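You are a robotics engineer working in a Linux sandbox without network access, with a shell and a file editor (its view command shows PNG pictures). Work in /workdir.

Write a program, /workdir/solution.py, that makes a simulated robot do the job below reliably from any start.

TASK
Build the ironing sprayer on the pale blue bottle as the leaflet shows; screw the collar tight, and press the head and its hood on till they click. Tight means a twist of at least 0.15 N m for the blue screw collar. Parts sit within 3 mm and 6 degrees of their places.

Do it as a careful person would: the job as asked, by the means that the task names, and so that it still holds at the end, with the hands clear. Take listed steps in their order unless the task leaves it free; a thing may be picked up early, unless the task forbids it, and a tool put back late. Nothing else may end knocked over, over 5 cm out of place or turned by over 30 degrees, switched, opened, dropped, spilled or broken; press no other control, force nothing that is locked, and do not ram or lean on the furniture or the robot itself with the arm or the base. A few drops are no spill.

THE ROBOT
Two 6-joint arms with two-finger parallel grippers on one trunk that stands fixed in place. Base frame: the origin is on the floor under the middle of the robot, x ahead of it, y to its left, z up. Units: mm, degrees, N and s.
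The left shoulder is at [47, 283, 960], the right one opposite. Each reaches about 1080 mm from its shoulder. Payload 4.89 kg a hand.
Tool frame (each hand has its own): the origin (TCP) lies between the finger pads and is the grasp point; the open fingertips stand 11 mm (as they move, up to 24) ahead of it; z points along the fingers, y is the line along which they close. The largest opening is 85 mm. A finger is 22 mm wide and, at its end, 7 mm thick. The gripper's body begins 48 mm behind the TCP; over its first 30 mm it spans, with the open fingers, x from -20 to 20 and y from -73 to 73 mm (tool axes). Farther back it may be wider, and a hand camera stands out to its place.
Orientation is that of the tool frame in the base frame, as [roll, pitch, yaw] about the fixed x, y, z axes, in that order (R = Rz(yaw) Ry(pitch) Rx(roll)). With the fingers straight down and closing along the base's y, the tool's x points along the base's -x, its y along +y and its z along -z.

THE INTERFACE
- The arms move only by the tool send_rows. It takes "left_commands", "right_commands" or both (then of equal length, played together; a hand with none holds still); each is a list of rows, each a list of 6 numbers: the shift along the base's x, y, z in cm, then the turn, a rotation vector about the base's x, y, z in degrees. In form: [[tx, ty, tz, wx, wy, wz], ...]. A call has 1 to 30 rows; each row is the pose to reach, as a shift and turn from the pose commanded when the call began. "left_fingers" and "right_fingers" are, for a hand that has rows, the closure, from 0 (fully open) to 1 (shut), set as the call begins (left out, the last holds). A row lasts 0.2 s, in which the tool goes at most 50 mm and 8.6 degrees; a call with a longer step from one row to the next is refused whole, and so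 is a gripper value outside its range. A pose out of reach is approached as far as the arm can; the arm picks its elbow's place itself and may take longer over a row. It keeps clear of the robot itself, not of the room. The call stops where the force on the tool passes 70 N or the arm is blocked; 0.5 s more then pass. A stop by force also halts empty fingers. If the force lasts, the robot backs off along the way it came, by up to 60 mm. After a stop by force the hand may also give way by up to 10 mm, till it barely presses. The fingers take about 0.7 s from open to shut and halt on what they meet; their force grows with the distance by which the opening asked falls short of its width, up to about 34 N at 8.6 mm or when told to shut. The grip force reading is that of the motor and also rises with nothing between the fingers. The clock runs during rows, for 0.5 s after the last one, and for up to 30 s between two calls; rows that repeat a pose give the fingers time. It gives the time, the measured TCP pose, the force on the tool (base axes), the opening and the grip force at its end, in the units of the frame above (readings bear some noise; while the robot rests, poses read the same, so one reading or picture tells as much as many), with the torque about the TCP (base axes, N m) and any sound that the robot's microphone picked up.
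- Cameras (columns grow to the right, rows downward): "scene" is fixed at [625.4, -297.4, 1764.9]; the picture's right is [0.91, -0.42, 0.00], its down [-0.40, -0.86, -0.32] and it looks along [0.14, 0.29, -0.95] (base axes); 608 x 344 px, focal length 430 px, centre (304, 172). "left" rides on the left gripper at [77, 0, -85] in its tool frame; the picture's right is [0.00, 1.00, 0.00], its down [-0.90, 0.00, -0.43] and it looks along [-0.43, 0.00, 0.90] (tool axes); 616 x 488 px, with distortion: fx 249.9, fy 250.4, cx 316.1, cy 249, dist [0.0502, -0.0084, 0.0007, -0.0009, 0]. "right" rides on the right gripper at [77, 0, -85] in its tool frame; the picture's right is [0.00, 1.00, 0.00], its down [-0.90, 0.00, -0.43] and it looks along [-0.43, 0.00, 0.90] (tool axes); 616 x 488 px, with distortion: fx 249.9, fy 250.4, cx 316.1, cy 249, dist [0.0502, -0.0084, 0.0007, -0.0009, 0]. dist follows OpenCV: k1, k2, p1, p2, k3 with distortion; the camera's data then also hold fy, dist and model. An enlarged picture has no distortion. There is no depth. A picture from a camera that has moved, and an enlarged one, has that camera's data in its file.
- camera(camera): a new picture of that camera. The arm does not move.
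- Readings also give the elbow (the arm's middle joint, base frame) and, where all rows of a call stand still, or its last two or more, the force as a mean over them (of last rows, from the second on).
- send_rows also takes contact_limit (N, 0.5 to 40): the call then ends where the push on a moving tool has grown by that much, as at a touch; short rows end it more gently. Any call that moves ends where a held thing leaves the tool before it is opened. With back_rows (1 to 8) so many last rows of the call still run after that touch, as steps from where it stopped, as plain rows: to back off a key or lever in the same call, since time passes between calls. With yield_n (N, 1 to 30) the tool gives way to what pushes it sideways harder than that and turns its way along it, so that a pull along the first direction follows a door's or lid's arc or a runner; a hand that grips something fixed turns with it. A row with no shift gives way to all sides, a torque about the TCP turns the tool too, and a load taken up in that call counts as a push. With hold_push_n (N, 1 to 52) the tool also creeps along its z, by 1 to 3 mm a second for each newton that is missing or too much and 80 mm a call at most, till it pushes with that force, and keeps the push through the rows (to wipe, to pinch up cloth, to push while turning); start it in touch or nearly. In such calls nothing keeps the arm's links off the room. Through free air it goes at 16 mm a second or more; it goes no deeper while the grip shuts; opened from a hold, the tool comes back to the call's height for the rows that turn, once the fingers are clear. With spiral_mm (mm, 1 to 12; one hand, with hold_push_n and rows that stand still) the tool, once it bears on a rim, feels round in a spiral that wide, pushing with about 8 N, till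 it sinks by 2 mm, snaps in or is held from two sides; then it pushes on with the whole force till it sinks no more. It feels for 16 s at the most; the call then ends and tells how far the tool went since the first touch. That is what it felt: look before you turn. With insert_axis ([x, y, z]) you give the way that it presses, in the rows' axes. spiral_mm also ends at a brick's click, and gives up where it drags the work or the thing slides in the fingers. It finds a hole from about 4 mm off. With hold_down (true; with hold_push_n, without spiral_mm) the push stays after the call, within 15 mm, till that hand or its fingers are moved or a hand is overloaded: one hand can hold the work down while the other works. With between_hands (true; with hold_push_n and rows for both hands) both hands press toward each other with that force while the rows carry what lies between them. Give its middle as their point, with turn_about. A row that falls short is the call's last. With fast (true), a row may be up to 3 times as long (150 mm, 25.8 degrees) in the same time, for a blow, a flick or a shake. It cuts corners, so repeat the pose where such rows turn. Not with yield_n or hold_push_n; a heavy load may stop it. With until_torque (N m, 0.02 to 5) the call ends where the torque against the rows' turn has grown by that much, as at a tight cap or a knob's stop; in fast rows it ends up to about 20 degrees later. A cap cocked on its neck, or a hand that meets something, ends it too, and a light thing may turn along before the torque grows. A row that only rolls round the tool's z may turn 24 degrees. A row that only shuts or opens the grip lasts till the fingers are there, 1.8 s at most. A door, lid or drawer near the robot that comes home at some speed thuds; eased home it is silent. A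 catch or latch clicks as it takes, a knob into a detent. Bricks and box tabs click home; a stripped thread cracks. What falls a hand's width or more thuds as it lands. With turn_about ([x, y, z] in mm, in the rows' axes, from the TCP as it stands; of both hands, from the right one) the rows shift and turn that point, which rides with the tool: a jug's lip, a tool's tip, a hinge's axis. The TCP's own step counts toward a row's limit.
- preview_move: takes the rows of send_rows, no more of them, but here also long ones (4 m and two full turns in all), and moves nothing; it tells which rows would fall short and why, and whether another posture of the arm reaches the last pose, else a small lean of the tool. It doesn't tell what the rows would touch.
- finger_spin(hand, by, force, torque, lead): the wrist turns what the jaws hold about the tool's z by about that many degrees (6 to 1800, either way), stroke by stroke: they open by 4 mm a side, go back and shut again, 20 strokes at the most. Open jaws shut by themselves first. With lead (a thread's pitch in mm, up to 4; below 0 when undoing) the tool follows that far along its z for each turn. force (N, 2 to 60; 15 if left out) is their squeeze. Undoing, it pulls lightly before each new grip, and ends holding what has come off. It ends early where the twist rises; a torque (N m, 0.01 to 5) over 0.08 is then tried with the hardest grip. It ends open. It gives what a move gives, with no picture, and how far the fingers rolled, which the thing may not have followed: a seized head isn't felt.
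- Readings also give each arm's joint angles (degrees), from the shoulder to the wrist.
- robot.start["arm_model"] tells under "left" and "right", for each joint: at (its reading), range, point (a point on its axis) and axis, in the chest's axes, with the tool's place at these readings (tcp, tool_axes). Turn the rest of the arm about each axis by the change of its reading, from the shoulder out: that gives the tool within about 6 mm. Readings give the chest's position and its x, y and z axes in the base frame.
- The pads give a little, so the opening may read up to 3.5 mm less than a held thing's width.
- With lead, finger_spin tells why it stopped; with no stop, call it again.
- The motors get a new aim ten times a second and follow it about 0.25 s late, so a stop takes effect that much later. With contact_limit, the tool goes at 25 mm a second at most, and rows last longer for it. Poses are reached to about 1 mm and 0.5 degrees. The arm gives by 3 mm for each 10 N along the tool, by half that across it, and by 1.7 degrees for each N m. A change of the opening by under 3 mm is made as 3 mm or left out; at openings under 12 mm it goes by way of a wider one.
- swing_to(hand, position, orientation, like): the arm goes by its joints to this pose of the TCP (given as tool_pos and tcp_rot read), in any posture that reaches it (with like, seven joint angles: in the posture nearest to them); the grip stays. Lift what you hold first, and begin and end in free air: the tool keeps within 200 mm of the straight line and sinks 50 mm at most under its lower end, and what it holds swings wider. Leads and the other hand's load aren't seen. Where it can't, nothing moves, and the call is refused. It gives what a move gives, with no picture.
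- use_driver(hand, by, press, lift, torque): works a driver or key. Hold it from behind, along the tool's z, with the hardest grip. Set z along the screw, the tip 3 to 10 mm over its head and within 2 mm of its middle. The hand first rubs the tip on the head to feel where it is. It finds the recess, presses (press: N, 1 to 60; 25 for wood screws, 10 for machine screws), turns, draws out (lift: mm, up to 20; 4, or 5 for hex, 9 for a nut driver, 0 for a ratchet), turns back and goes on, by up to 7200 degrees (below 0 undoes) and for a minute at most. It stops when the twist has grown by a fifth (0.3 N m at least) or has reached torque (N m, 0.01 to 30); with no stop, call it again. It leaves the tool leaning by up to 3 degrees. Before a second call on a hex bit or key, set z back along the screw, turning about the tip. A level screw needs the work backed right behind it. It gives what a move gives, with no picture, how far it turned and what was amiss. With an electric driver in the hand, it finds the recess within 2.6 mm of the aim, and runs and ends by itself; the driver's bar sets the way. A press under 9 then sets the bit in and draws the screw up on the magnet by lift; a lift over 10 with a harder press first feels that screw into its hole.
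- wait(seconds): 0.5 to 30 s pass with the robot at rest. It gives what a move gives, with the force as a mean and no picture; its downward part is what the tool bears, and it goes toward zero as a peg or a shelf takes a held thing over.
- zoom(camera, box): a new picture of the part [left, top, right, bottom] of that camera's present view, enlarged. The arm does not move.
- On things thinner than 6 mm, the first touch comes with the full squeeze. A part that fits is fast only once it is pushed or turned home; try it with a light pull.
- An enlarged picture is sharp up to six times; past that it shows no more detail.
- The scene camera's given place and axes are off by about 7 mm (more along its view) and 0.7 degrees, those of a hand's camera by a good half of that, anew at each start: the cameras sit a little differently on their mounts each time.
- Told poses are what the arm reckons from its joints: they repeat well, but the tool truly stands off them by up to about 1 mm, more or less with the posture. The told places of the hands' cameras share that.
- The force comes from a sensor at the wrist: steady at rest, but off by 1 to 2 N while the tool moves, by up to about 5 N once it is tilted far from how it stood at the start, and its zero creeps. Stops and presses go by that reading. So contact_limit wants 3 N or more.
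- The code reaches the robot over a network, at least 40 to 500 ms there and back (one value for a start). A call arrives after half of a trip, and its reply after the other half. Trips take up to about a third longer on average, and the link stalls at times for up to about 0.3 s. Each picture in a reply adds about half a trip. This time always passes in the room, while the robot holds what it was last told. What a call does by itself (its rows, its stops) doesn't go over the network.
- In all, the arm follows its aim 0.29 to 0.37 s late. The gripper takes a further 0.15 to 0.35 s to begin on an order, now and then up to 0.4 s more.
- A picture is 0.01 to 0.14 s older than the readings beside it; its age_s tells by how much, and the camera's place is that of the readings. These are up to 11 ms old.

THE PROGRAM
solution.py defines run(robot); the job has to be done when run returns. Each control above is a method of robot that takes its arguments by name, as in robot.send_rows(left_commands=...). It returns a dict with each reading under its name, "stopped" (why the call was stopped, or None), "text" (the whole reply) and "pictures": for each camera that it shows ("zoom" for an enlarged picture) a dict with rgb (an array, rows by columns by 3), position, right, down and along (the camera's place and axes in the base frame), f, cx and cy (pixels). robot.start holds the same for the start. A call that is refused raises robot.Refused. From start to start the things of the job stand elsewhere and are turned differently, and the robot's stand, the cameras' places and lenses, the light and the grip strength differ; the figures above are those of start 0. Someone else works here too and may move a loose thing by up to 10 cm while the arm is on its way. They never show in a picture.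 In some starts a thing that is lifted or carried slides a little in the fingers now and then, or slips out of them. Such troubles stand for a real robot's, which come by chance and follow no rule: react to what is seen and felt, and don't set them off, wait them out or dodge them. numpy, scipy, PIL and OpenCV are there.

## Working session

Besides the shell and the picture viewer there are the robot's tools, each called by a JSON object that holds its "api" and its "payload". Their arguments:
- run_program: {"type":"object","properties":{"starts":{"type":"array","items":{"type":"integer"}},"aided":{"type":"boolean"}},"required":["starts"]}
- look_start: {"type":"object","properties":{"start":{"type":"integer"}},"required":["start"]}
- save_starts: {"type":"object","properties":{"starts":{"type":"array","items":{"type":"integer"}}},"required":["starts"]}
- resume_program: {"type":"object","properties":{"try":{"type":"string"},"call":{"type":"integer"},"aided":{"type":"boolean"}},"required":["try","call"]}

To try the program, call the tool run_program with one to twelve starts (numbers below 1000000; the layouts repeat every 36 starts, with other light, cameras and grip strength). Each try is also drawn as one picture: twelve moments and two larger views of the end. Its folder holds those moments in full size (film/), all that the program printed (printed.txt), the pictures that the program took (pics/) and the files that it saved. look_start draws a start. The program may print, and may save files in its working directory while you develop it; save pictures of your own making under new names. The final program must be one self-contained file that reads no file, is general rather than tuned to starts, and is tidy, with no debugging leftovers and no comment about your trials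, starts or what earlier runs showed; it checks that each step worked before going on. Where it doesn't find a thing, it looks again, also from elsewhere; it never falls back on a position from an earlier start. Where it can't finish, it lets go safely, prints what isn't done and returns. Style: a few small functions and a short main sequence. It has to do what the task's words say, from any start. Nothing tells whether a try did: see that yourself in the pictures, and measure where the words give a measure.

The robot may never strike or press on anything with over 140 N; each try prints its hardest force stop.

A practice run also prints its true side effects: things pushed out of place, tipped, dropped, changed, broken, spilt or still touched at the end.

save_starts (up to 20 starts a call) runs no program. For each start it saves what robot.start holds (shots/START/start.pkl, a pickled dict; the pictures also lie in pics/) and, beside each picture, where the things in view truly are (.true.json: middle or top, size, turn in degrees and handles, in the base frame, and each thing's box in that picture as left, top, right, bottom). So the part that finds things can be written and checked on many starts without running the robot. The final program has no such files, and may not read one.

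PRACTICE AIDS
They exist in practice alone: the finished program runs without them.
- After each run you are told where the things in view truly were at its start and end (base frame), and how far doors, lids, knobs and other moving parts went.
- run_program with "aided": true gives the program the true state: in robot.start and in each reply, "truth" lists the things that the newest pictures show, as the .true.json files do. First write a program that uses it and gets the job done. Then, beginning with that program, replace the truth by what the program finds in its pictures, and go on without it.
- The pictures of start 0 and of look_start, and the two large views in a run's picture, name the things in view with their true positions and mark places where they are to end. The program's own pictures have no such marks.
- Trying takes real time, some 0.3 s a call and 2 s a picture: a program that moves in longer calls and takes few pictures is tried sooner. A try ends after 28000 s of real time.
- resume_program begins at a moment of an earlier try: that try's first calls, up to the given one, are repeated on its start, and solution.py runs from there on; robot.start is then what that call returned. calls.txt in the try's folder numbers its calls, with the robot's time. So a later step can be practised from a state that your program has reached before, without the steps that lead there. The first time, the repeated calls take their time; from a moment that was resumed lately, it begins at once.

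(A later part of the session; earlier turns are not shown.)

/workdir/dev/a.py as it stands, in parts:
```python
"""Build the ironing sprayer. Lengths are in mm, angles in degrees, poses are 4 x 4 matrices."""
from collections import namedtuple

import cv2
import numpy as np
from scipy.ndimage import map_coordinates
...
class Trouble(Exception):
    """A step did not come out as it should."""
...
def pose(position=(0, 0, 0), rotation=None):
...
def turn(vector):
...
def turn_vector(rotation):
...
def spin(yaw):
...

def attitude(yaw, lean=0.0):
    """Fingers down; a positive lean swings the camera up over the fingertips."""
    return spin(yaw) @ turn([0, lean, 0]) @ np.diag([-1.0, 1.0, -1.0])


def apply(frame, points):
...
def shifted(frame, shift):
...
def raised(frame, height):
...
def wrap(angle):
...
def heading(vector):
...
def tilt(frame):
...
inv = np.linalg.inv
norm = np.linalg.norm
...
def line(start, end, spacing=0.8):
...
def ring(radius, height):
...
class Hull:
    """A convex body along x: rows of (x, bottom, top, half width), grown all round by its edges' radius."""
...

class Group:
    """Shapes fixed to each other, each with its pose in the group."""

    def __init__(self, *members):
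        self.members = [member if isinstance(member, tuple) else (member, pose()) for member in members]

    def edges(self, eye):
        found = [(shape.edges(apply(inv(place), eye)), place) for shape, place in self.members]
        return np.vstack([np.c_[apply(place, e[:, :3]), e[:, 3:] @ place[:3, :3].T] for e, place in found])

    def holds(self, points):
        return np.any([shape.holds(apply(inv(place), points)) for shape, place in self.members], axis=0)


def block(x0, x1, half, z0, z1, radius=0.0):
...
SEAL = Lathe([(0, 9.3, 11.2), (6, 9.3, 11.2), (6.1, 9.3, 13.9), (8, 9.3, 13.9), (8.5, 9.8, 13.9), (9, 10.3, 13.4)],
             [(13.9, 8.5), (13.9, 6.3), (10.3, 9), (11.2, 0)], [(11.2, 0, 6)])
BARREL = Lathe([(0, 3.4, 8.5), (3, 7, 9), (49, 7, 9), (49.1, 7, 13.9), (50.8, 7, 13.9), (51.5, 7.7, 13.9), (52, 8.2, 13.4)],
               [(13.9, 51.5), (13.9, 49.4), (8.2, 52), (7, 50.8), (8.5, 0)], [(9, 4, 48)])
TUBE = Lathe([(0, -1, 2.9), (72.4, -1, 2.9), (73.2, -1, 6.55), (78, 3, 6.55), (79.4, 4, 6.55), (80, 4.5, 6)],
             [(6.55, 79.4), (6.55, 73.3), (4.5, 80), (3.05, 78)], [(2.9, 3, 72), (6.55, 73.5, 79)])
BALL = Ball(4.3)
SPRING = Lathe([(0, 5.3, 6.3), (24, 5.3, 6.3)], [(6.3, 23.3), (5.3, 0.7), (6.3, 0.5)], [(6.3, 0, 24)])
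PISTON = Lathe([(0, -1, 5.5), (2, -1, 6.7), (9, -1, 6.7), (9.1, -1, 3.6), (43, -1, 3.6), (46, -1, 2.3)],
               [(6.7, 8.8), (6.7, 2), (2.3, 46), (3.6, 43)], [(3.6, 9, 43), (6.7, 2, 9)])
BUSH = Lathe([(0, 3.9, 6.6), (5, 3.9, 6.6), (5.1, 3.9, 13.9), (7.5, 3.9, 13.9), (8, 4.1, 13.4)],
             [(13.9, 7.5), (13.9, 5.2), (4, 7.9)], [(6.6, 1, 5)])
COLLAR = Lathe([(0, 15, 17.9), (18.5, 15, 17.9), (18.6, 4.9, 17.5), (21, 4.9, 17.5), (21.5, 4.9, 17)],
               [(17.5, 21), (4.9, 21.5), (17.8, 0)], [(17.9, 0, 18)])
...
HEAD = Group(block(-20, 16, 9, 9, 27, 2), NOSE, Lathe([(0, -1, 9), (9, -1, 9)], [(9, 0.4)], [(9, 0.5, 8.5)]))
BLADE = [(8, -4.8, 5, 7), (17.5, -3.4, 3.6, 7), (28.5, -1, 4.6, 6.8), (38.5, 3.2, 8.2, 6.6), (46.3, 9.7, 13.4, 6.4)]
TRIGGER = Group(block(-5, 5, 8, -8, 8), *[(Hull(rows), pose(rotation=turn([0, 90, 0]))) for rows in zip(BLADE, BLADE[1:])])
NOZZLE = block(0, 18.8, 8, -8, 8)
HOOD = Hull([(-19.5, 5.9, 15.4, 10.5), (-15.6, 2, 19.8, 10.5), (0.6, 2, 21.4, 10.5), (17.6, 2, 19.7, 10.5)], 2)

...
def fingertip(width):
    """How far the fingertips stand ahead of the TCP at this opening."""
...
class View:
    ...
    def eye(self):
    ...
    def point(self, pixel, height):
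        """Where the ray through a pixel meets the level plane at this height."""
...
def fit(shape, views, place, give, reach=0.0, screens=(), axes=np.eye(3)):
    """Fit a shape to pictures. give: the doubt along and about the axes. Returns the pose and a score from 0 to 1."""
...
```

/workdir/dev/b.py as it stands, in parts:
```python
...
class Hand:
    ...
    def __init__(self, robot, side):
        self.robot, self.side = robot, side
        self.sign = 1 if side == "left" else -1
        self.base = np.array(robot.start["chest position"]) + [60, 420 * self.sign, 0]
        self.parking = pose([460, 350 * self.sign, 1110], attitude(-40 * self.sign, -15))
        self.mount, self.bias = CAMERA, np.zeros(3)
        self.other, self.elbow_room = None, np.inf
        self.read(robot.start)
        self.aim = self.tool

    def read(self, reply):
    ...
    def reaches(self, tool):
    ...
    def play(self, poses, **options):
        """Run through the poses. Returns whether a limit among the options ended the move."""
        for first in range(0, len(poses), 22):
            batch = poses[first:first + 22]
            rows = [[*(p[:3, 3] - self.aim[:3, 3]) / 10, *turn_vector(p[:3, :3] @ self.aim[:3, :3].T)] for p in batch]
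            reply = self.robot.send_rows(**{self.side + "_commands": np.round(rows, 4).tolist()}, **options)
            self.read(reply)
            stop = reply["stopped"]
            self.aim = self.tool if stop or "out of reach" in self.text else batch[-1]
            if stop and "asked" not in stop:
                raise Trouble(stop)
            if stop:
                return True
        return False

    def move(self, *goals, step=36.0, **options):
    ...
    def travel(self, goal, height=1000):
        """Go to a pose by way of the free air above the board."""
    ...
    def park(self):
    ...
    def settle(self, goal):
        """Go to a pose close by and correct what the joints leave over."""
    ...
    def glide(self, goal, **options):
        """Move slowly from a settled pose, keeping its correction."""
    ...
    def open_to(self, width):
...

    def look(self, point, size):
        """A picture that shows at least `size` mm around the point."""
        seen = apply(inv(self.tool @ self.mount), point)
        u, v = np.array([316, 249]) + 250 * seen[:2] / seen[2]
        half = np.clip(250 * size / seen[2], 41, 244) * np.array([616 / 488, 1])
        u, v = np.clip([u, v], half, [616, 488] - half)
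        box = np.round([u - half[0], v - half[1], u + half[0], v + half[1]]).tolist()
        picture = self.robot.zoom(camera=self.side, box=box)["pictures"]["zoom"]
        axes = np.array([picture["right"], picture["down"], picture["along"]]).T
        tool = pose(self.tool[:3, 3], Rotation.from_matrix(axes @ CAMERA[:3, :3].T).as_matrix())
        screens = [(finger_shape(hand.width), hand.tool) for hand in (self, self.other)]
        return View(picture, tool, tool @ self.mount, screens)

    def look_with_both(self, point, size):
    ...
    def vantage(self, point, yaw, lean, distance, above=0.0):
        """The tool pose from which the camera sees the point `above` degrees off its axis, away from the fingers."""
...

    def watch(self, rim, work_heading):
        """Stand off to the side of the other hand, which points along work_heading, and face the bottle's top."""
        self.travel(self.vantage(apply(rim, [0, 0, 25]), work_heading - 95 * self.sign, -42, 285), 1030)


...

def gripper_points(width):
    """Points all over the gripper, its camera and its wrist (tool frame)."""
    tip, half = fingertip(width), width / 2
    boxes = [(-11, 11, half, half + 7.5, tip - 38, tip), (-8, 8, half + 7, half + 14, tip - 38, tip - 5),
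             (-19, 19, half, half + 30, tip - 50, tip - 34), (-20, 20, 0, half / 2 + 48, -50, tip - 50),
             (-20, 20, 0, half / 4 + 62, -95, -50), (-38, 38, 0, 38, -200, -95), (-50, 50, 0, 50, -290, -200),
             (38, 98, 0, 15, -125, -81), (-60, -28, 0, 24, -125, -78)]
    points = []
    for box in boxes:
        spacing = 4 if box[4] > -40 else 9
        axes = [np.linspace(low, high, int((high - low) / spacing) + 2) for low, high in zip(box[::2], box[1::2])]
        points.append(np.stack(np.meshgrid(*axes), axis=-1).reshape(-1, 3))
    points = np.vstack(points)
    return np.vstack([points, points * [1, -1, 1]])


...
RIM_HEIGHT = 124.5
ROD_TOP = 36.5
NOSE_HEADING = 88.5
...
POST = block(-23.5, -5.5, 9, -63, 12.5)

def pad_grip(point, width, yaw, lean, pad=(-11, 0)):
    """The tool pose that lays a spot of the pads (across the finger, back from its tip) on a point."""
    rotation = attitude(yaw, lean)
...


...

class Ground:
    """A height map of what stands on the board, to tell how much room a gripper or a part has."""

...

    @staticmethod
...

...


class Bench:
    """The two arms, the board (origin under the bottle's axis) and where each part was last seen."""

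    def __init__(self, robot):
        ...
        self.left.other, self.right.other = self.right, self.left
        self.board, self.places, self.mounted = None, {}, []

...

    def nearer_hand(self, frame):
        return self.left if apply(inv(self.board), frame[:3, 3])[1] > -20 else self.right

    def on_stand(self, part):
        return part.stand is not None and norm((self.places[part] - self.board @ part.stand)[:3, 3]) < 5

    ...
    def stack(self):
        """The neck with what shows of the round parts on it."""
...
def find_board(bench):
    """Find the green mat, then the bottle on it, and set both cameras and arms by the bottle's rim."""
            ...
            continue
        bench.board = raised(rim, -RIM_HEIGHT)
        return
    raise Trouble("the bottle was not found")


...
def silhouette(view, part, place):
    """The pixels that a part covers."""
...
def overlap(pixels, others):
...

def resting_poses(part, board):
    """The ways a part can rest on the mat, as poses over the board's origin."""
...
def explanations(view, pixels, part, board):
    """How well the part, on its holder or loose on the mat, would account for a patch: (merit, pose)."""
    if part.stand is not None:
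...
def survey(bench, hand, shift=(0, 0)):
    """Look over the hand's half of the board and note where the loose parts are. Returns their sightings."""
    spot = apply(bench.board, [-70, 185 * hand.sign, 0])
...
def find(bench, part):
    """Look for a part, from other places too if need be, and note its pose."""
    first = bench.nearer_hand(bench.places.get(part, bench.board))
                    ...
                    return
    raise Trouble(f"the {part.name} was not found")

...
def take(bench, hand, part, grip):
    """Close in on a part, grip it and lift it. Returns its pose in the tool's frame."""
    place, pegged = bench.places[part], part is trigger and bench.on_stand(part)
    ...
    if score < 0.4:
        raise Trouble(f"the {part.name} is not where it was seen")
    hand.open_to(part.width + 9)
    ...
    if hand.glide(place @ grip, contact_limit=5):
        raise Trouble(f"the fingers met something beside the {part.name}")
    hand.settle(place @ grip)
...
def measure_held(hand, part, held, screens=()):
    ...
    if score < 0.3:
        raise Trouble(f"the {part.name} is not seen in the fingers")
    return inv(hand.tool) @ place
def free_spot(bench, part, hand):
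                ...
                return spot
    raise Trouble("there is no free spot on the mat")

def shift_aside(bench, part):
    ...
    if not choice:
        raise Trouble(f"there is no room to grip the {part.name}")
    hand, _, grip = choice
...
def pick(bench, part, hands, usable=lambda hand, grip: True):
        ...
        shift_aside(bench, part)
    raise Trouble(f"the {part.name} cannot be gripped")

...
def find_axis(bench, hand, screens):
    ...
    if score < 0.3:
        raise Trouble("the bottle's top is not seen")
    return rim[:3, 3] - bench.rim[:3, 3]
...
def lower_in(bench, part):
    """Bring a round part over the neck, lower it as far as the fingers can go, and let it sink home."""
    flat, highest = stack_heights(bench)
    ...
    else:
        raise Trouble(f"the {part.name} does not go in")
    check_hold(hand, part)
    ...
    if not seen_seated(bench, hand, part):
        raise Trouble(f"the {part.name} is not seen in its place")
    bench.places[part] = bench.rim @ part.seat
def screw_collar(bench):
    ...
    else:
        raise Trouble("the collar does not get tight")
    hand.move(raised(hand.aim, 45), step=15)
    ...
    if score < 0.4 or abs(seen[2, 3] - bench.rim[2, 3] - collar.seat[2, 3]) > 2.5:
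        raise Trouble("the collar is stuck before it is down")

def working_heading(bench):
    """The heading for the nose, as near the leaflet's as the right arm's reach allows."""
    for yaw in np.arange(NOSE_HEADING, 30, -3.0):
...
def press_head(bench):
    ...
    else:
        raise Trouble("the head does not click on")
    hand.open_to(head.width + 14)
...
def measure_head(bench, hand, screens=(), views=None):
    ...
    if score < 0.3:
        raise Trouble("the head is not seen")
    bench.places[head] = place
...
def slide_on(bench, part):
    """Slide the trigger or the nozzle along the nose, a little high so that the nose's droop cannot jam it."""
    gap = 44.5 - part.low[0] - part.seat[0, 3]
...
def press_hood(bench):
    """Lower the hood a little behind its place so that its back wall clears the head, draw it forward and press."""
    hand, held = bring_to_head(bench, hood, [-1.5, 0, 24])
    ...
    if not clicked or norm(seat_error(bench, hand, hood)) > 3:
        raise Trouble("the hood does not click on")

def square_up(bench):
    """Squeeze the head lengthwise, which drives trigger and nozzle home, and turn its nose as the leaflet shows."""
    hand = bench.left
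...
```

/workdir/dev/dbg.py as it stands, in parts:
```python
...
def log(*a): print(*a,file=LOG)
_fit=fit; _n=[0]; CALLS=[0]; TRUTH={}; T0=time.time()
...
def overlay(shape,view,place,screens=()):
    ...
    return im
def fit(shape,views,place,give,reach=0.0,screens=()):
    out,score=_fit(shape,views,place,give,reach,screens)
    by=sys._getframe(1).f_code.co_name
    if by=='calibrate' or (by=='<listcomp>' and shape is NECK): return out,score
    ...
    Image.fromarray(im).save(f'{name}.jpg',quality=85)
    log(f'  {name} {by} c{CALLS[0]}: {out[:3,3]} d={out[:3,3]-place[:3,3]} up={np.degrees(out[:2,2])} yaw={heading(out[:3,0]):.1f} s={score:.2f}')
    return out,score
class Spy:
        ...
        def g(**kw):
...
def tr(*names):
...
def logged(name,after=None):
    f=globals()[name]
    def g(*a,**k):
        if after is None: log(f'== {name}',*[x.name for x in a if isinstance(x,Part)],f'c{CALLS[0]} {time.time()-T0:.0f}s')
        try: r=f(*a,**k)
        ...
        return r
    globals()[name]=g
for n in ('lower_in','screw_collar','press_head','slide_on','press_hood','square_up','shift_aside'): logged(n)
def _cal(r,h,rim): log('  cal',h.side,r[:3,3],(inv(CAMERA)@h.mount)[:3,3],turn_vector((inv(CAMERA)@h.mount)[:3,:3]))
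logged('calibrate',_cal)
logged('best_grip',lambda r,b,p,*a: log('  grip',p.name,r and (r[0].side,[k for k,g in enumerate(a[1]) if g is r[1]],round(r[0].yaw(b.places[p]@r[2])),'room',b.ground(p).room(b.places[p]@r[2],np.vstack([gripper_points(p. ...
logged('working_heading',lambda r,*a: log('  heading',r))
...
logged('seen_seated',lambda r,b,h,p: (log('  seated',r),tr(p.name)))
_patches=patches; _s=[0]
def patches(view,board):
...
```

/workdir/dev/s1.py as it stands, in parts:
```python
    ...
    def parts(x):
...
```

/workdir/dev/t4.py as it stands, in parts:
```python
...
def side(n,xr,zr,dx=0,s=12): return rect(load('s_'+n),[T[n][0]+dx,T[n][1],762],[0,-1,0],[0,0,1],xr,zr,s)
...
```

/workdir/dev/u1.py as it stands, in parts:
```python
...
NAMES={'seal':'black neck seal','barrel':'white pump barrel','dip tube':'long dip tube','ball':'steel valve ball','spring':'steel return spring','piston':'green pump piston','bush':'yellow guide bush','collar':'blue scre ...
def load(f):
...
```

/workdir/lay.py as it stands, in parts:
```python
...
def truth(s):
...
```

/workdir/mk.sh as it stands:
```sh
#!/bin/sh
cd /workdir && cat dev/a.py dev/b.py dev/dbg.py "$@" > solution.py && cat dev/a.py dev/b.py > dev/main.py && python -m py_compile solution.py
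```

View /workdir/pics/m0.png

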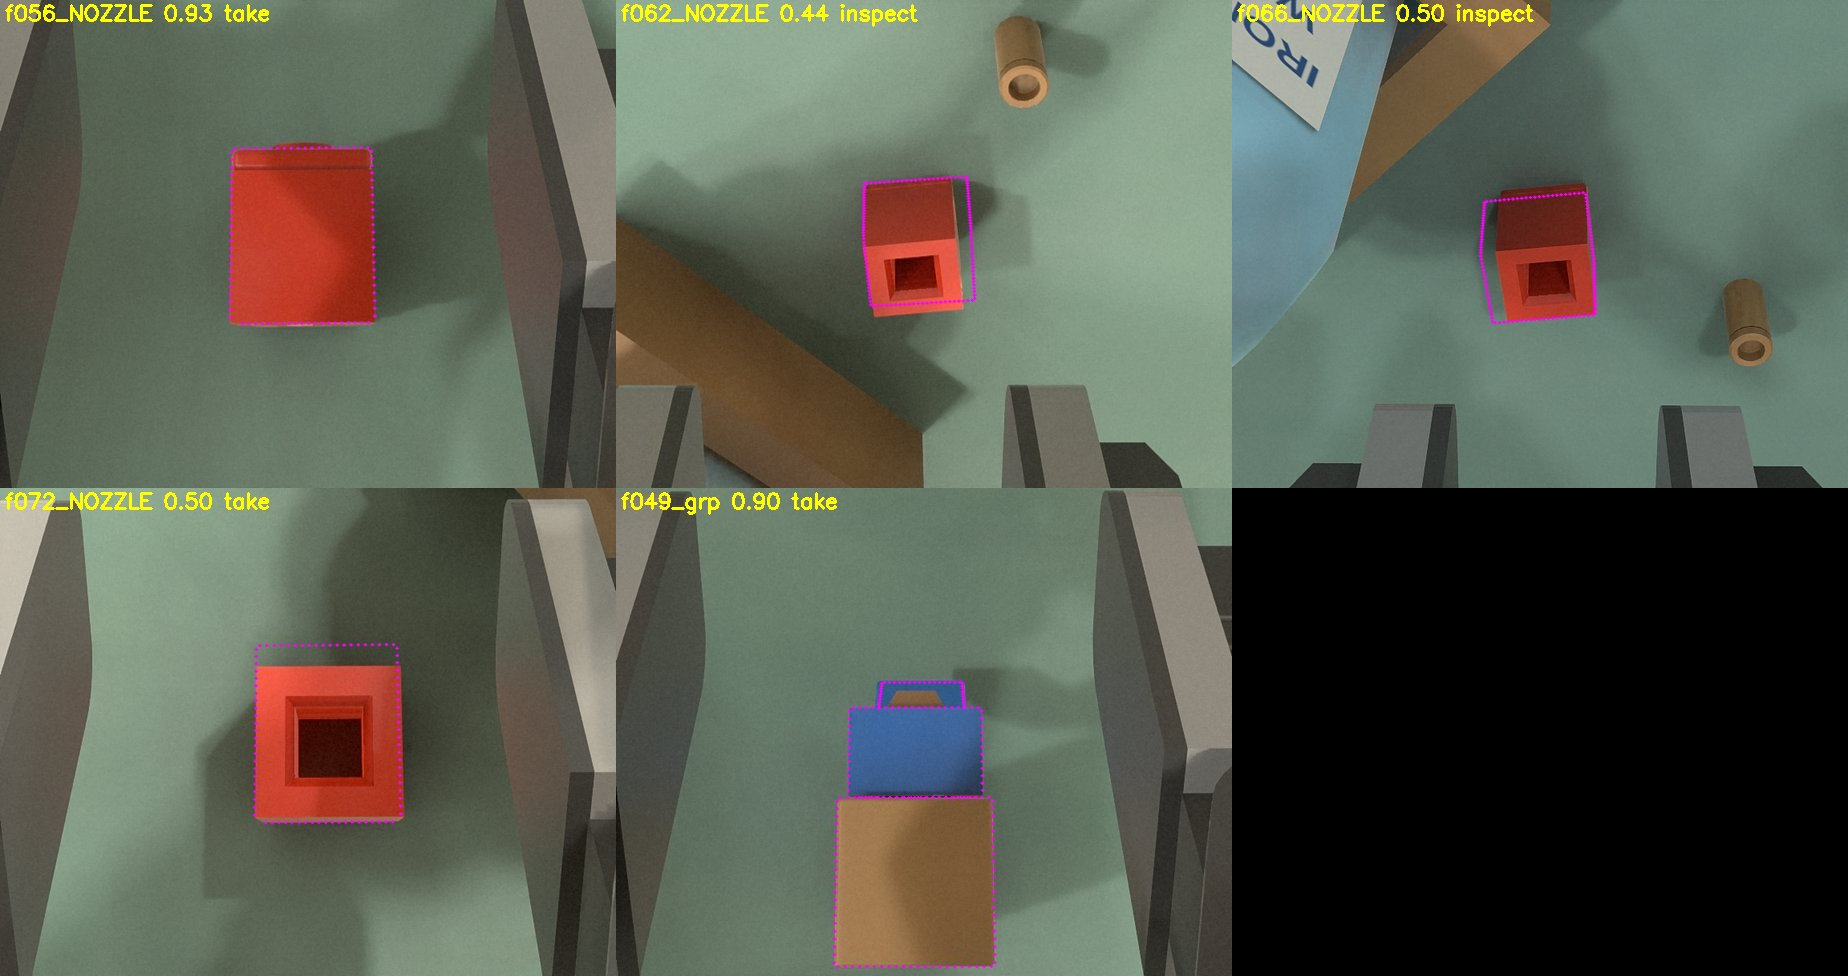

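```bash
cd /workdir && python - <<'E'
s=open('dev/a.py').read()
s=s.replace('''class Group:
''','''class Marks:
    """Lines on a body's surface."""

    def __init__(self, *lines):
        self.lines = np.vstack(lines)

    def edges(self, eye):
        return self.lines

    def holds(self, points):
        return np.zeros(points.shape[:-1], bool)


class Group:
''')
s=s.replace('''NOZZLE = block(0, 18.8, 8, -8, 8)
''','''SOCKET = Marks(*[line(spin(yaw) @ [half, -half, 0], spin(yaw) @ [half, half, 0], 0.5) for yaw in range(0, 360, 90) for half in (3.7, 4.85)])
NOZZLE = Group(block(0, 18.8, 8, -8, 8), (SOCKET, tipped(90)), (Marks(ring(3.6, 19.3)), tipped(90)))
''')
s=s.replace("(Hull(rows), pose(rotation=turn([0, 90, 0])))","(Hull(rows), tipped(90))")
s=s.replace('''def attitude(''','''def tipped(pitch, roll=0.0):
    return pose(rotation=turn([roll, pitch, 0]))


def attitude(''')
open('dev/a.py','w').write(s)

s=open('dev/b.py').read()
# ---- Hand
s=s.replace('''        self.other, self.elbow_room = None, np.inf
''','''        self.other, self.elbow_room = None, np.inf
        self.load, self.clicked = None, False
''')
s=s.replace('''            if stop and "asked" not in stop:
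                raise Trouble(stop)
''','''            self.clicked |= "snap" in self.text
            if "thud" in self.text or stop and "asked" not in stop:
                raise Trouble(stop or "something fell")
''')
s=s.replace('''    def look(self, point, size):''','''    def release(self, lift):
        """Open the fingers a little and go up."""
        self.open_to(self.width + 11)
        self.load = None
        self.move(raised(self.aim, lift), step=15)

    def look(self, point, size):''')
s=s.replace('''    def watch(self, rim, work_heading):
        """Stand off to the side of the other hand, which points along work_heading, and face the bottle's top."""
''','''    def watch(self, rim, work_heading):
        """Stand off to the side of the other hand, which points along work_heading, and face the bottle's top."""
        self.open_to(85.5)
''')
# ---- parts
a=s.index('def pad_grip('); b=s.index('class Ground:')
s=s[:a]+'''Grip = namedtuple("Grip", "tool width")


def pad_grip(point, width, yaw, lean, pad=(-11, 0)):
    """The grip that lays a spot of the pads (across the finger, back from its tip) on a point."""
    rotation = attitude(yaw, lean)
    return Grip(pose(np.asarray(point) - rotation @ [pad[0], 0, fingertip(width) - pad[1]], rotation), width)


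def corner_grips(width, contact, *setbacks):
    """Grips on a round part with the pads' corners, which touch it from a given height up."""
    return [pad_grip([-back, 0, contact - back * np.tan(np.radians(lean))], width, 180, lean) for back in setbacks for lean in (35, 45)]


class Part:
    """look: its hue and range of shades. stand: its holder on the board, if it has one.
    seat: its place on the rim, or on the head for the head's own parts.
    rests: the ways in which it can lie on the mat, and grips: those that it is mounted with; the best come first."""

    def __init__(self, name, shape, look, stand, seat, squeeze, rests, grips):
        self.name, self.shape, (self.hue, self.shade) = name, shape, look
        self.stand, self.seat = stand and pose(stand, spin(90)), pose(seat)
        self.squeeze, self.grips = squeeze, grips
        grid = np.mgrid[-25:45:0.6, -18.3:18.4:0.6, -48.3:82:0.9].reshape(3, -1).T
        inside = grid[shape.holds(grid)]
        self.cloud = inside[np.random.default_rng(0).permutation(len(inside))[:3000]]
        self.low, self.high = inside.min(axis=0), inside.max(axis=0)
        self.middle, self.size = (self.low + self.high) / 2, norm(self.high - self.low) / 2
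        self.rests = [raised(rest, 0.3 - apply(rest, inside)[:, 2].min()) for rest in rests]
        self.round = isinstance(shape, (Lathe, Ball))

    def spins_freely(self, place):
        return self.round and abs(place[2, 2]) > 0.9

    def alike(self, place):
        """The poses that cannot be told from this one."""
        if self.spins_freely(place):
            return [place @ pose(rotation=spin(yaw)) for yaw in range(0, 360, 6)]
        return [place @ tipped(0, roll) for roll in range(0, 360, 90)] if self.shape is NOZZLE else [place]


DARK, ANY, LIGHT = (-3, -0.25), (-3, 3), (0.1, 3)
UP, OVER, SIDES = tipped(0), tipped(180), [tipped(0, 90), tipped(0, -90)]
seal = Part("seal", SEAL, ("grey", DARK), (-120, 110, 8), (0, 0, -6), 3, [UP, tipped(66), OVER], corner_grips(27.8, 3.8, 1.8))
barrel = Part("barrel", BARREL, ("grey", LIGHT), (-120, 175, 0), (0, 0, -46), 3, [UP, tipped(84), OVER], corner_grips(27.8, 46.8, 1.8, 8))
tube = Part("dip tube", TUBE, ("grey", LIGHT), (-120, 240, 0), (0, 0, -113.5), 3, [tipped(87)], corner_grips(13.1, 70.8, 2.6, 11))
ball = Part("ball", BALL, ("grey", ANY), (-15, 120, 15.7), (0, 0, -36.8), 3, [UP], corner_grips(8.6, 1.1, 1.5) + corner_grips(8.6, 2.5, 1.5))
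spring = Part("spring", SPRING, ("grey", ANY), (-15, 185, 0), (0, 0, -33.5), 3, [UP, tipped(90)], corner_grips(12.6, 15.1, 3, 8, 12))
piston = Part("piston", PISTON, ("green", ANY), (-15, 250, 0), (0, 0, -9.5), 3, [UP, tipped(95)], corner_grips(7.2, 33.8, 4, 11))
bush = Part("bush", BUSH, ("yellow", ANY), (-120, -110, 8), (0, 0, 1), 3, [UP, OVER], corner_grips(27.8, 2.8, 1.8))
collar = Part("collar", COLLAR, ("blue", ANY), None, (0, 0, -9.5), 3, [UP, tipped(90), OVER], corner_grips(35.8, 7, 2, 7))
head = Part("head", HEAD, ("grey", LIGHT), (-120, -269, 14), (0, 0, 25.5), 8, [UP, *SIDES, tipped(-90), OVER],
            [pad_grip([0, 0, 18.3], 18, 180, 45, (0, 9))])
trigger = Part("trigger", TRIGGER, ("blue", ANY), (-10, -123.5, 63.5), (21.2, 0, 17.8), 6, [tipped(-82), *SIDES, tipped(99)],
               [pad_grip([7.5, 0, 0.9], 16, 180, 45), pad_grip([11.6, 0, -11], 16, 0, 45)])
nozzle = Part("nozzle", NOZZLE, ("red", ANY), (-10, -214.4, 22), (26.3, 0, 17.8), 6, [UP, tipped(90), tipped(-90)],
              [pad_grip([13.5, 0, -4], 16, 180, 45)])
hood = Part("hood", HOOD, ("blue", ANY), None, (-4, 0, 8), 8, [UP, *SIDES, tipped(90), tipped(-90), OVER],
            [pad_grip([-1, 0, 15], 25, 180, 45, (0, 9))])
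PARTS = [seal, barrel, tube, ball, spring, piston, bush, collar, head, trigger, nozzle, hood]


'''+s[b:]
s=s.replace("self.board, self.places, self.mounted = None, {}, []","self.board, self.places, self.mounted, self.upset = None, {}, [], set()")
s=s.replace('''    """The two arms, the board (origin under the bottle's axis) and where each part was last seen."""''','''    """The two arms, the board (origin under the bottle's axis), where each part was last seen and which may have fallen."""''')
s=s.replace('''    def nearer_hand(self, frame):
        return self.left if apply(inv(self.board), frame[:3, 3])[1] > -20 else self.right
''','''    def hands_near(self, part):
        """Both hands, the one on the part's side first."""
        return self.hands[::1 if (inv(self.board) @ self.places.get(part, self.board))[1, 3] > -20 else -1]
''')
s=s.replace('''        return part.stand is not None and norm((self.places[part] - self.board @ part.stand)[:3, 3]) < 5''','''        return part.stand is not None and norm((self.places[part] - self.board @ part.stand)[:3, 3]) < 5''')
a=s.index('def resting_poses(')
s=s[:a]
open('dev/b.py','w').write(s)
E
cat >> dev/b.py <<'E'
def explanations(bench, view, pixels, part):
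    """How well the part, on its holder or loose on the mat, would account for a patch: (merit, pose)."""
    if part.stand is not None:
        yield 1.6 * overlap(silhouette(view, part, bench.board @ part.stand), pixels), bench.board @ part.stand
    for rest in part.rests if part in bench.upset else [rest for rest in part.rests if tilt(rest) < 1]:
        for yaw in [0] if part.spins_freely(rest) else range(0, 360, 15):
            place = bench.board @ pose(rotation=spin(yaw)) @ rest
            height = apply(place, part.middle)[2]
            middle = view.point(pixels.mean(axis=0), height)
            place = shifted(place, middle - apply(place, part.middle))
            covered = silhouette(view, part, place)
            slip = np.rint(pixels.mean(axis=0) - covered.mean(axis=0)).astype(int)
            yield overlap(covered + slip, pixels), shifted(place, middle - view.point(covered.mean(axis=0), height))


def sightings(bench, view):
    """For each loose part, the poses in which it accounts for a patch about as well as any part does; the best first."""
    seen = {part: [] for part in PARTS if part not in bench.mounted}
    for hue, shade, pixels in patches(view, bench.board):
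        options = [(merit, place, part) for part in seen if part.hue == hue and part.shade[0] < shade < part.shade[1]
                   for merit, place in explanations(bench, view, pixels, part)]
        least = max([0.55] + [merit - 0.15 for merit, _, _ in options])
        for merit, place, part in options:
            if merit > least:
                seen[part].append((merit, place))
    return {part: sorted(ranked, key=lambda each: -each[0]) for part, ranked in seen.items() if ranked}


def survey(bench, hand, shift=(0, 0)):
    """Look over the hand's half of the board and note where the loose parts are. Returns their sightings."""
    spot = apply(bench.board, [-70, 185 * hand.sign, 0])
    hand.other.park()
    hand.travel(shifted(hand.vantage(spot, 0, -10, 400, 15), [shift[0], shift[1] * hand.sign, 0]), 1030)
    seen = sightings(bench, hand.look(spot, 215))
    bench.places.update({part: ranked[0][1] for part, ranked in seen.items() if ranked[0][0] > 0.75})
    return seen


def fit_loose(part, shape, views, place, reach):
    """Fit a part that rests on the mat or on its holder."""
    lying = tilt(place) > 1
    return fit(shape, views, place, [3, 3, 0.5 * lying, 1.5 * lying, 1.5 * lying, 0 if part.spins_freely(place) else 5], reach)


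def inspect(hand, part, places):
    """Decide between poses of a part by close looks from two sides. Returns the best with its score."""
    middle, views = apply(places[0], part.middle), []
    for swing, lean in ((-50, -12), (50, -12)):
        hand.travel(hand.vantage(middle, hand.toward(places[0]) + swing, lean, 260))
        views.append(hand.look(middle, part.size + 10))
    return max([fit_loose(part, part.shape, views, place, 5) for place in places], key=lambda each: each[1])


def find(bench, part):
    """Look for a part, from other places too if need be, and note its pose."""
    hands = bench.hands_near(part)
    for shift in ((0, 0), (0, 0), (110, -120), (-40, 70)):
        for hand in hands:
            ranked = survey(bench, hand, shift).get(part, [])
            places = [place for merit, place in ranked[:24] if merit > ranked[0][0] - 0.12]
            if places:
                place, score = inspect(hand, part, places) if len(places) > 1 or ranked[0][0] < 0.8 else (places[0], 1)
                if score > 0.45:
                    bench.places[part] = place
                    return
        bench.upset.add(part)
    raise Trouble(f"the {part.name} was not found")


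# ---------------------------------------------------------------- picking up

def best_grip(ground, places, choices):
    """Of the choices (hand, grip), the earlier preferred, and of a part's poses: those with the most room, or None."""
    options = []
    for rank, (hand, grip) in enumerate(choices):
        for place in places:
            tool = place @ grip.tool
            if abs(tool[2, 1]) < 0.12 and hand.reaches(tool) and hand.reaches(raised(tool, 45)):
                room = ground.room(tool, gripper_points(grip.width))
                awkward = abs(wrap(heading(tool[:2, 2] + 0.01 * tool[:2, 0]) - hand.toward(place))) / 200
                if room and norm(apply(tool, [0, 0, -200]) - hand.other.parking[:3, 3]) > 300:
                    options.append((room - 4 * rank / len(choices) - awkward, hand, grip, place))
    return max(options, key=lambda option: option[0])[1:] if options else None


def check_hold(hand, width):
    if abs(hand.width + 0.2 - width) > 2.2:
        raise Trouble("the part is not in the fingers as it should be")


def take(bench, part, hand, grip, place):
    """Close in on a part, grip it and lift it."""
    pegged = part is trigger and bench.on_stand(part)
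    hand.other.park()
    hand.open_to(grip.width + 22)
    hand.travel(raised(place @ grip.tool, 42))
    view = hand.look(apply(place, part.middle), min(part.size + 6, 36))
    place, score = fit_loose(part, Group(TRIGGER, POST) if pegged else part.shape, [view], place, 6)
    if score < 0.45:
        raise Trouble(f"the {part.name} is not where it was seen")
    goal = place @ grip.tool
    hand.open_to(grip.width + 9)
    hand.settle(raised(goal, 30))
    if hand.glide(goal, contact_limit=5):
        raise Trouble(f"the fingers met something beside the {part.name}")
    hand.settle(goal)
    hand.open_to(grip.width - part.squeeze)
    check_hold(hand, grip.width)
    hand.load, hand.clicked = grip, False
    if pegged:
        hand.move(shifted(hand.aim, 16 * place[:3, 0]), step=3)
    hand.move(raised(hand.aim, 45), step=12)
    check_hold(hand, grip.width)


def free_spot(bench, ground, side):
    """An empty spot on the mat, as near as may be to a handy one on the given side."""
    grid = np.mgrid[-1:1.01:0.04, -1:1.01:0.04].reshape(2, -1).T
    disc = np.c_[grid, np.ones(len(grid))][norm(grid, axis=1) <= 1]
    spots = sorted(np.mgrid[-165:-40:15, -390:391:15].reshape(2, -1).T, key=lambda spot: norm(spot - [-150, side]))
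    for radius in (60, 45, 30):
        for spot in spots[:200]:
            if ground.room(bench.board @ pose([*spot, 0]), disc * [radius, radius, 2]):
                return bench.board @ pose([*spot, 0])
    raise Trouble("there is no free spot on the mat")


def set_down(hand, tool):
    hand.travel(raised(tool, 15))
    hand.glide(raised(tool, -0.5), contact_limit=3)
    hand.release(50)


def pinches(part, rests):
    """Grips across a part whose fingertips clear the mat in each of these resting poses."""
    down, grips = -sum(rest[2, :3] for rest in rests), []
    anchors = [part.cloud.mean(axis=0)]
    if all(part.spins_freely(rest) for rest in rests):
        anchors += [np.array([x, 0, max(part.high[2] - 4, 0)]) for x in (0, 7, -7)]
    for axis in np.eye(3)[[1] if part.round else [1, 0, 2]]:
        if norm(down) > 0.9 and all(abs(rest[2, :3] @ axis) < 0.18 for rest in rests):
            for anchor, lean, across in product(anchors, (0, 10, -10, 22, -22, 35, -35), (axis, -axis)):
                along = turn(axis * lean) @ (down - axis * (down @ axis))
                along /= norm(along)
                frame = pose(anchor + 6 * along, np.c_[np.cross(across, along), across, along])
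                for rest in rests * 2:
                    frame = shifted(frame, rest[2, :3] * max(0, 2 - apply(rest @ frame, [[11, 0, 0], [-11, 0, 0]])[:, 2].min()))
                x, y, z = apply(inv(frame), part.cloud).T
                between = y[(abs(x) < 11) & (z < 0)]
                if len(between) > 0.12 * len(y):
                    width = np.ptp(between) + 0.6
                    grips.append(Grip(frame @ pose([0, (between.min() + between.max()) / 2, -fingertip(width)]), width))
    return grips


def reposition(bench, part, working):
    """Set a part down in the open, tipped and turned toward a pose in which one of the working grips can take it."""
    ground, start = bench.ground(part), bench.places[part]
    spot = free_spot(bench, ground, 0 if part is trigger else 200 * working[0][0].sign)
    for rest in part.rests:
        goals = [spot @ pose(rotation=spin(yaw)) @ rest for yaw in range(0, 360, 12)]
        goals = [shifted(goal, (spot[:3, 3] - apply(goal, part.middle)) * [1, 1, 0]) for goal in goals]
        goals = [goal for goal in goals if best_grip(ground, [goal], working)] or goals
        choices = list(product(bench.hands_near(part), pinches(part, [raised(start, -bench.board[2, 3]), rest])))
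        choice = best_grip(ground, part.alike(start), [each for each in choices if best_grip(ground, goals, [each])])
        if choice:
            take(bench, part, *choice)
            hand, grip, goal = best_grip(ground, goals[len(goals) // 2:][:1], [choice[:2]]) or best_grip(ground, goals, [choice[:2]])
            set_down(hand, goal @ grip.tool)
            bench.places[part] = goal
            return
    raise Trouble(f"there is no room to grip the {part.name}")


def pick(bench, part, working):
    """Find a part and take it in one of the working grips, given as (hand, grip). Returns the hand."""
    for _ in range(4):
        find(bench, part)
        choice = best_grip(bench.ground(part), part.alike(bench.places[part]), working())
        if choice:
            take(bench, part, *choice)
            return choice[0]
        reposition(bench, part, working())
    raise Trouble(f"the {part.name} cannot be gripped")


def held_pose(hand):
    return hand.tool @ inv(hand.load.tool)


def measure_held(hand, part, screens):
    """See with both cameras how the part sits in the fingers by now: it may have slid or swung between the pads."""
    check_hold(hand, hand.load.width)
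    views = hand.look_with_both(apply(held_pose(hand), part.middle), part.size + 8)
    pads, fits = pose([0, 0, fingertip(hand.width) - 5]), []
    for swing in (0, 5, -5, 10, -10, 16, -16):
        held = tipped(swing) @ inv(hand.load.tool @ pads)
        give = [2, 0.3, 2, 0, 0, 0] if part is ball else [2, 0.3, 2, 0.7, 2.5, 0.7]
        place, score = fit(Group((part.shape, held)), views, hand.tool @ pads, give, 7, screens, hand.tool[:3, :3])
        fits.append((score - abs(swing) / 150, inv(place @ held) @ hand.tool))
        if score > 0.6:
            break
    score, tool = max(fits, key=lambda each: each[0])
    if score < 0.3:
        raise Trouble(f"the {part.name} is not seen in the fingers")
    hand.load = Grip(tool, hand.load.width)


# ---------------------------------------------------------------- the round parts

def find_axis(bench, hand, part):
    """How far the bottle's top has moved in its pocket, by the camera of the hand that holds the part."""
    view = hand.look(apply(bench.rim, [0, 0, 15 * (piston in bench.mounted)]), 27)
    rim, score = fit(bench.stack(), [view], bench.rim, [2, 2, 0, 0, 0, 0], 5, [(part.shape, held_pose(hand))])
    if score < 0.3:
        raise Trouble("the bottle's top is not seen")
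    return rim[:3, 3] - bench.rim[:3, 3]


def line_up(bench, hand, part, above, standoff):
    """Look at the bottle's top and at the held part from beside `above`, then hold the part there, on the axis."""
    hand.travel(above @ pose([-standoff, 0, 6]) @ hand.load.tool, above[2, 3] + 10)
    offset = find_axis(bench, hand, part)
    measure_held(hand, part, [(bench.stack(), bench.rim)])
    start = shifted(above, offset) @ hand.load.tool
    hand.move(raised(start, 6))
    hand.settle(start)


def carry_to(bench, hand, place):
    """Carry the held part to a pose near the bottle, and bring the other hand's camera to bear."""
    hand.travel(place @ hand.load.tool, 1010)
    hand.other.watch(bench.rim, heading(hand.tool[:3, 2]))


def lower_in(bench, part):
    """Bring a round part over the neck, lower it as far as the fingers can go, and let it sink home."""
    flat = 6 if barrel in bench.mounted else 3 * (seal in bench.mounted)
    clear = 4 + (ROD_TOP if piston in bench.mounted else flat)
    above = {hand: raised(bench.rim, clear) @ pose(rotation=spin(hand.toward(bench.rim) - 5 * hand.sign)) for hand in bench.hands}
    hand = pick(bench, part, lambda: [(hand, grip) for hand in bench.hands_near(part) for grip in part.grips
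                                      if hand.reaches(raised(above[hand], 6) @ grip.tool)])
    carry_to(bench, hand, above[hand] @ pose([-38, 0, 6]))
    for _ in range(3):
        line_up(bench, hand, part, above[hand], 38)
        fingers = apply(hand.load.tool, gripper_points(hand.load.width))[:, 2].min()
        depth = -3 if part is collar else max(flat + 1 - fingers, part.seat[2, 3] - 1)
        hand.glide(raised(hand.tool, depth - clear), contact_limit=3.5)
        if held_pose(hand)[2, 3] - bench.rim[2, 3] < depth + 2.5 + 3 * (part is collar):
            check_hold(hand, hand.load.width)
            hand.release(45)
            return confirm(bench, hand, part, round_part_seated)
    raise Trouble(f"the {part.name} does not go in")


def round_part_seated(bench, hand, part):
    """Whether a round part lies in its place; one that sinks out of sight must have left the barrel's mouth clear."""
    seat = bench.rim if part is collar else bench.rim @ part.seat
    bench.places[part] = seat
    if part in (tube, ball, spring):
        return fit(BARREL, [hand.look(bench.rim[:3, 3], 18)], bench.rim @ barrel.seat, [1, 1, 0, 0, 0, 0], 3)[1] > 0.7
    views = hand.look_with_both(apply(seat, [0, 0, part.high[2] - 6]), 26)
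    place, score = fit(part.shape, views, seat, [1, 1, 2, 2, 2, 0], 4, [(bench.stack(), bench.rim)])
    return score > 0.4 and abs(place[2, 3] - seat[2, 3]) < 2 + (part is collar) and tilt(place) < 5


def confirm(bench, hand, part, seated):
    """Check that a part is in its place, with a second look from elsewhere if the first leaves doubt."""
    if not seated(bench, hand, part):
        hand.travel(hand.vantage(bench.rim[:3, 3], hand.toward(bench.rim) + 170 * hand.sign, 30, 230))
        if not seated(bench, hand, part):
            raise Trouble(f"the {part.name} is not seen in its place")
    bench.mounted.append(part)


def screw_collar(bench, part):
    """Turn the collar stroke by stroke until a slow stroke meets well over the twist asked for."""
    hand = min(bench.hands, key=lambda hand: norm((bench.rim[:3, 3] - hand.base)[:2]))
    toward, height, stiff = hand.toward(bench.rim), 0.0, False

    def at(yaw, height):
        return pose(apply(bench.rim, [0, 0, height + 28.5]), attitude(toward + yaw, -35))

    sweep = next((yaw for yaw in (45, 40, 35, 30) if hand.reaches(at(yaw, 20)) and hand.reaches(at(-yaw, 20))), 20)
    hand.other.watch(bench.rim, toward - 10 * hand.sign)
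    hand.open_to(47)
    hand.travel(at(sweep, 30))
    for stroke in range(36):
        if stroke % 3 == 0 or stiff:
            height = collar_height(bench, [hand.other.look(apply(bench.rim, [0, 0, height + 10]), 30)], height)
        hand.open_to(47)
        hand.settle(at(sweep, height))
        hand.open_to(28)
        check_hold(hand, 35.8)
        if stiff and hand.play([at(sweep - yaw, height) for yaw in np.arange(1.5, 33, 1.5)], until_torque=0.27):
            break
        height = max(height - sweep / 60, part.seat[2, 3])
        stiff = not stiff and hand.move(at(-sweep, height), until_torque=0.27)
    else:
        raise Trouble("the collar does not get tight")
    hand.move(raised(pose(at(0, height)[:3, 3], spin(3) @ hand.tool[:3, :3]), -6), step=1.5, contact_limit=5)
    hand.release(45)
    if abs(collar_height(bench, hand.look_with_both(bench.rim[:3, 3], 30), height) - part.seat[2, 3]) > 2:
        raise Trouble("the collar is stuck before it is down")


def collar_height(bench, views, guess):
    seen, score = fit(COLLAR, views, raised(bench.rim, guess), [1, 1, 2, 1, 1, 0], 4)
    if score < 0.35:
        raise Trouble("the collar is not seen")
    return seen[2, 3] - bench.rim[2, 3]


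# ---------------------------------------------------------------- the head and its parts

def head_pose(bench, yaw):
    return pose(apply(bench.rim, head.seat[:3, 3]), spin(yaw))


def working_heading(bench):
    """The heading for the nose, as near the leaflet's as the right arm's reach allows."""
    tools = [pose([46, 0, 18]) @ nozzle.grips[0].tool, pose([50, 0, 18]) @ trigger.grips[0].tool]
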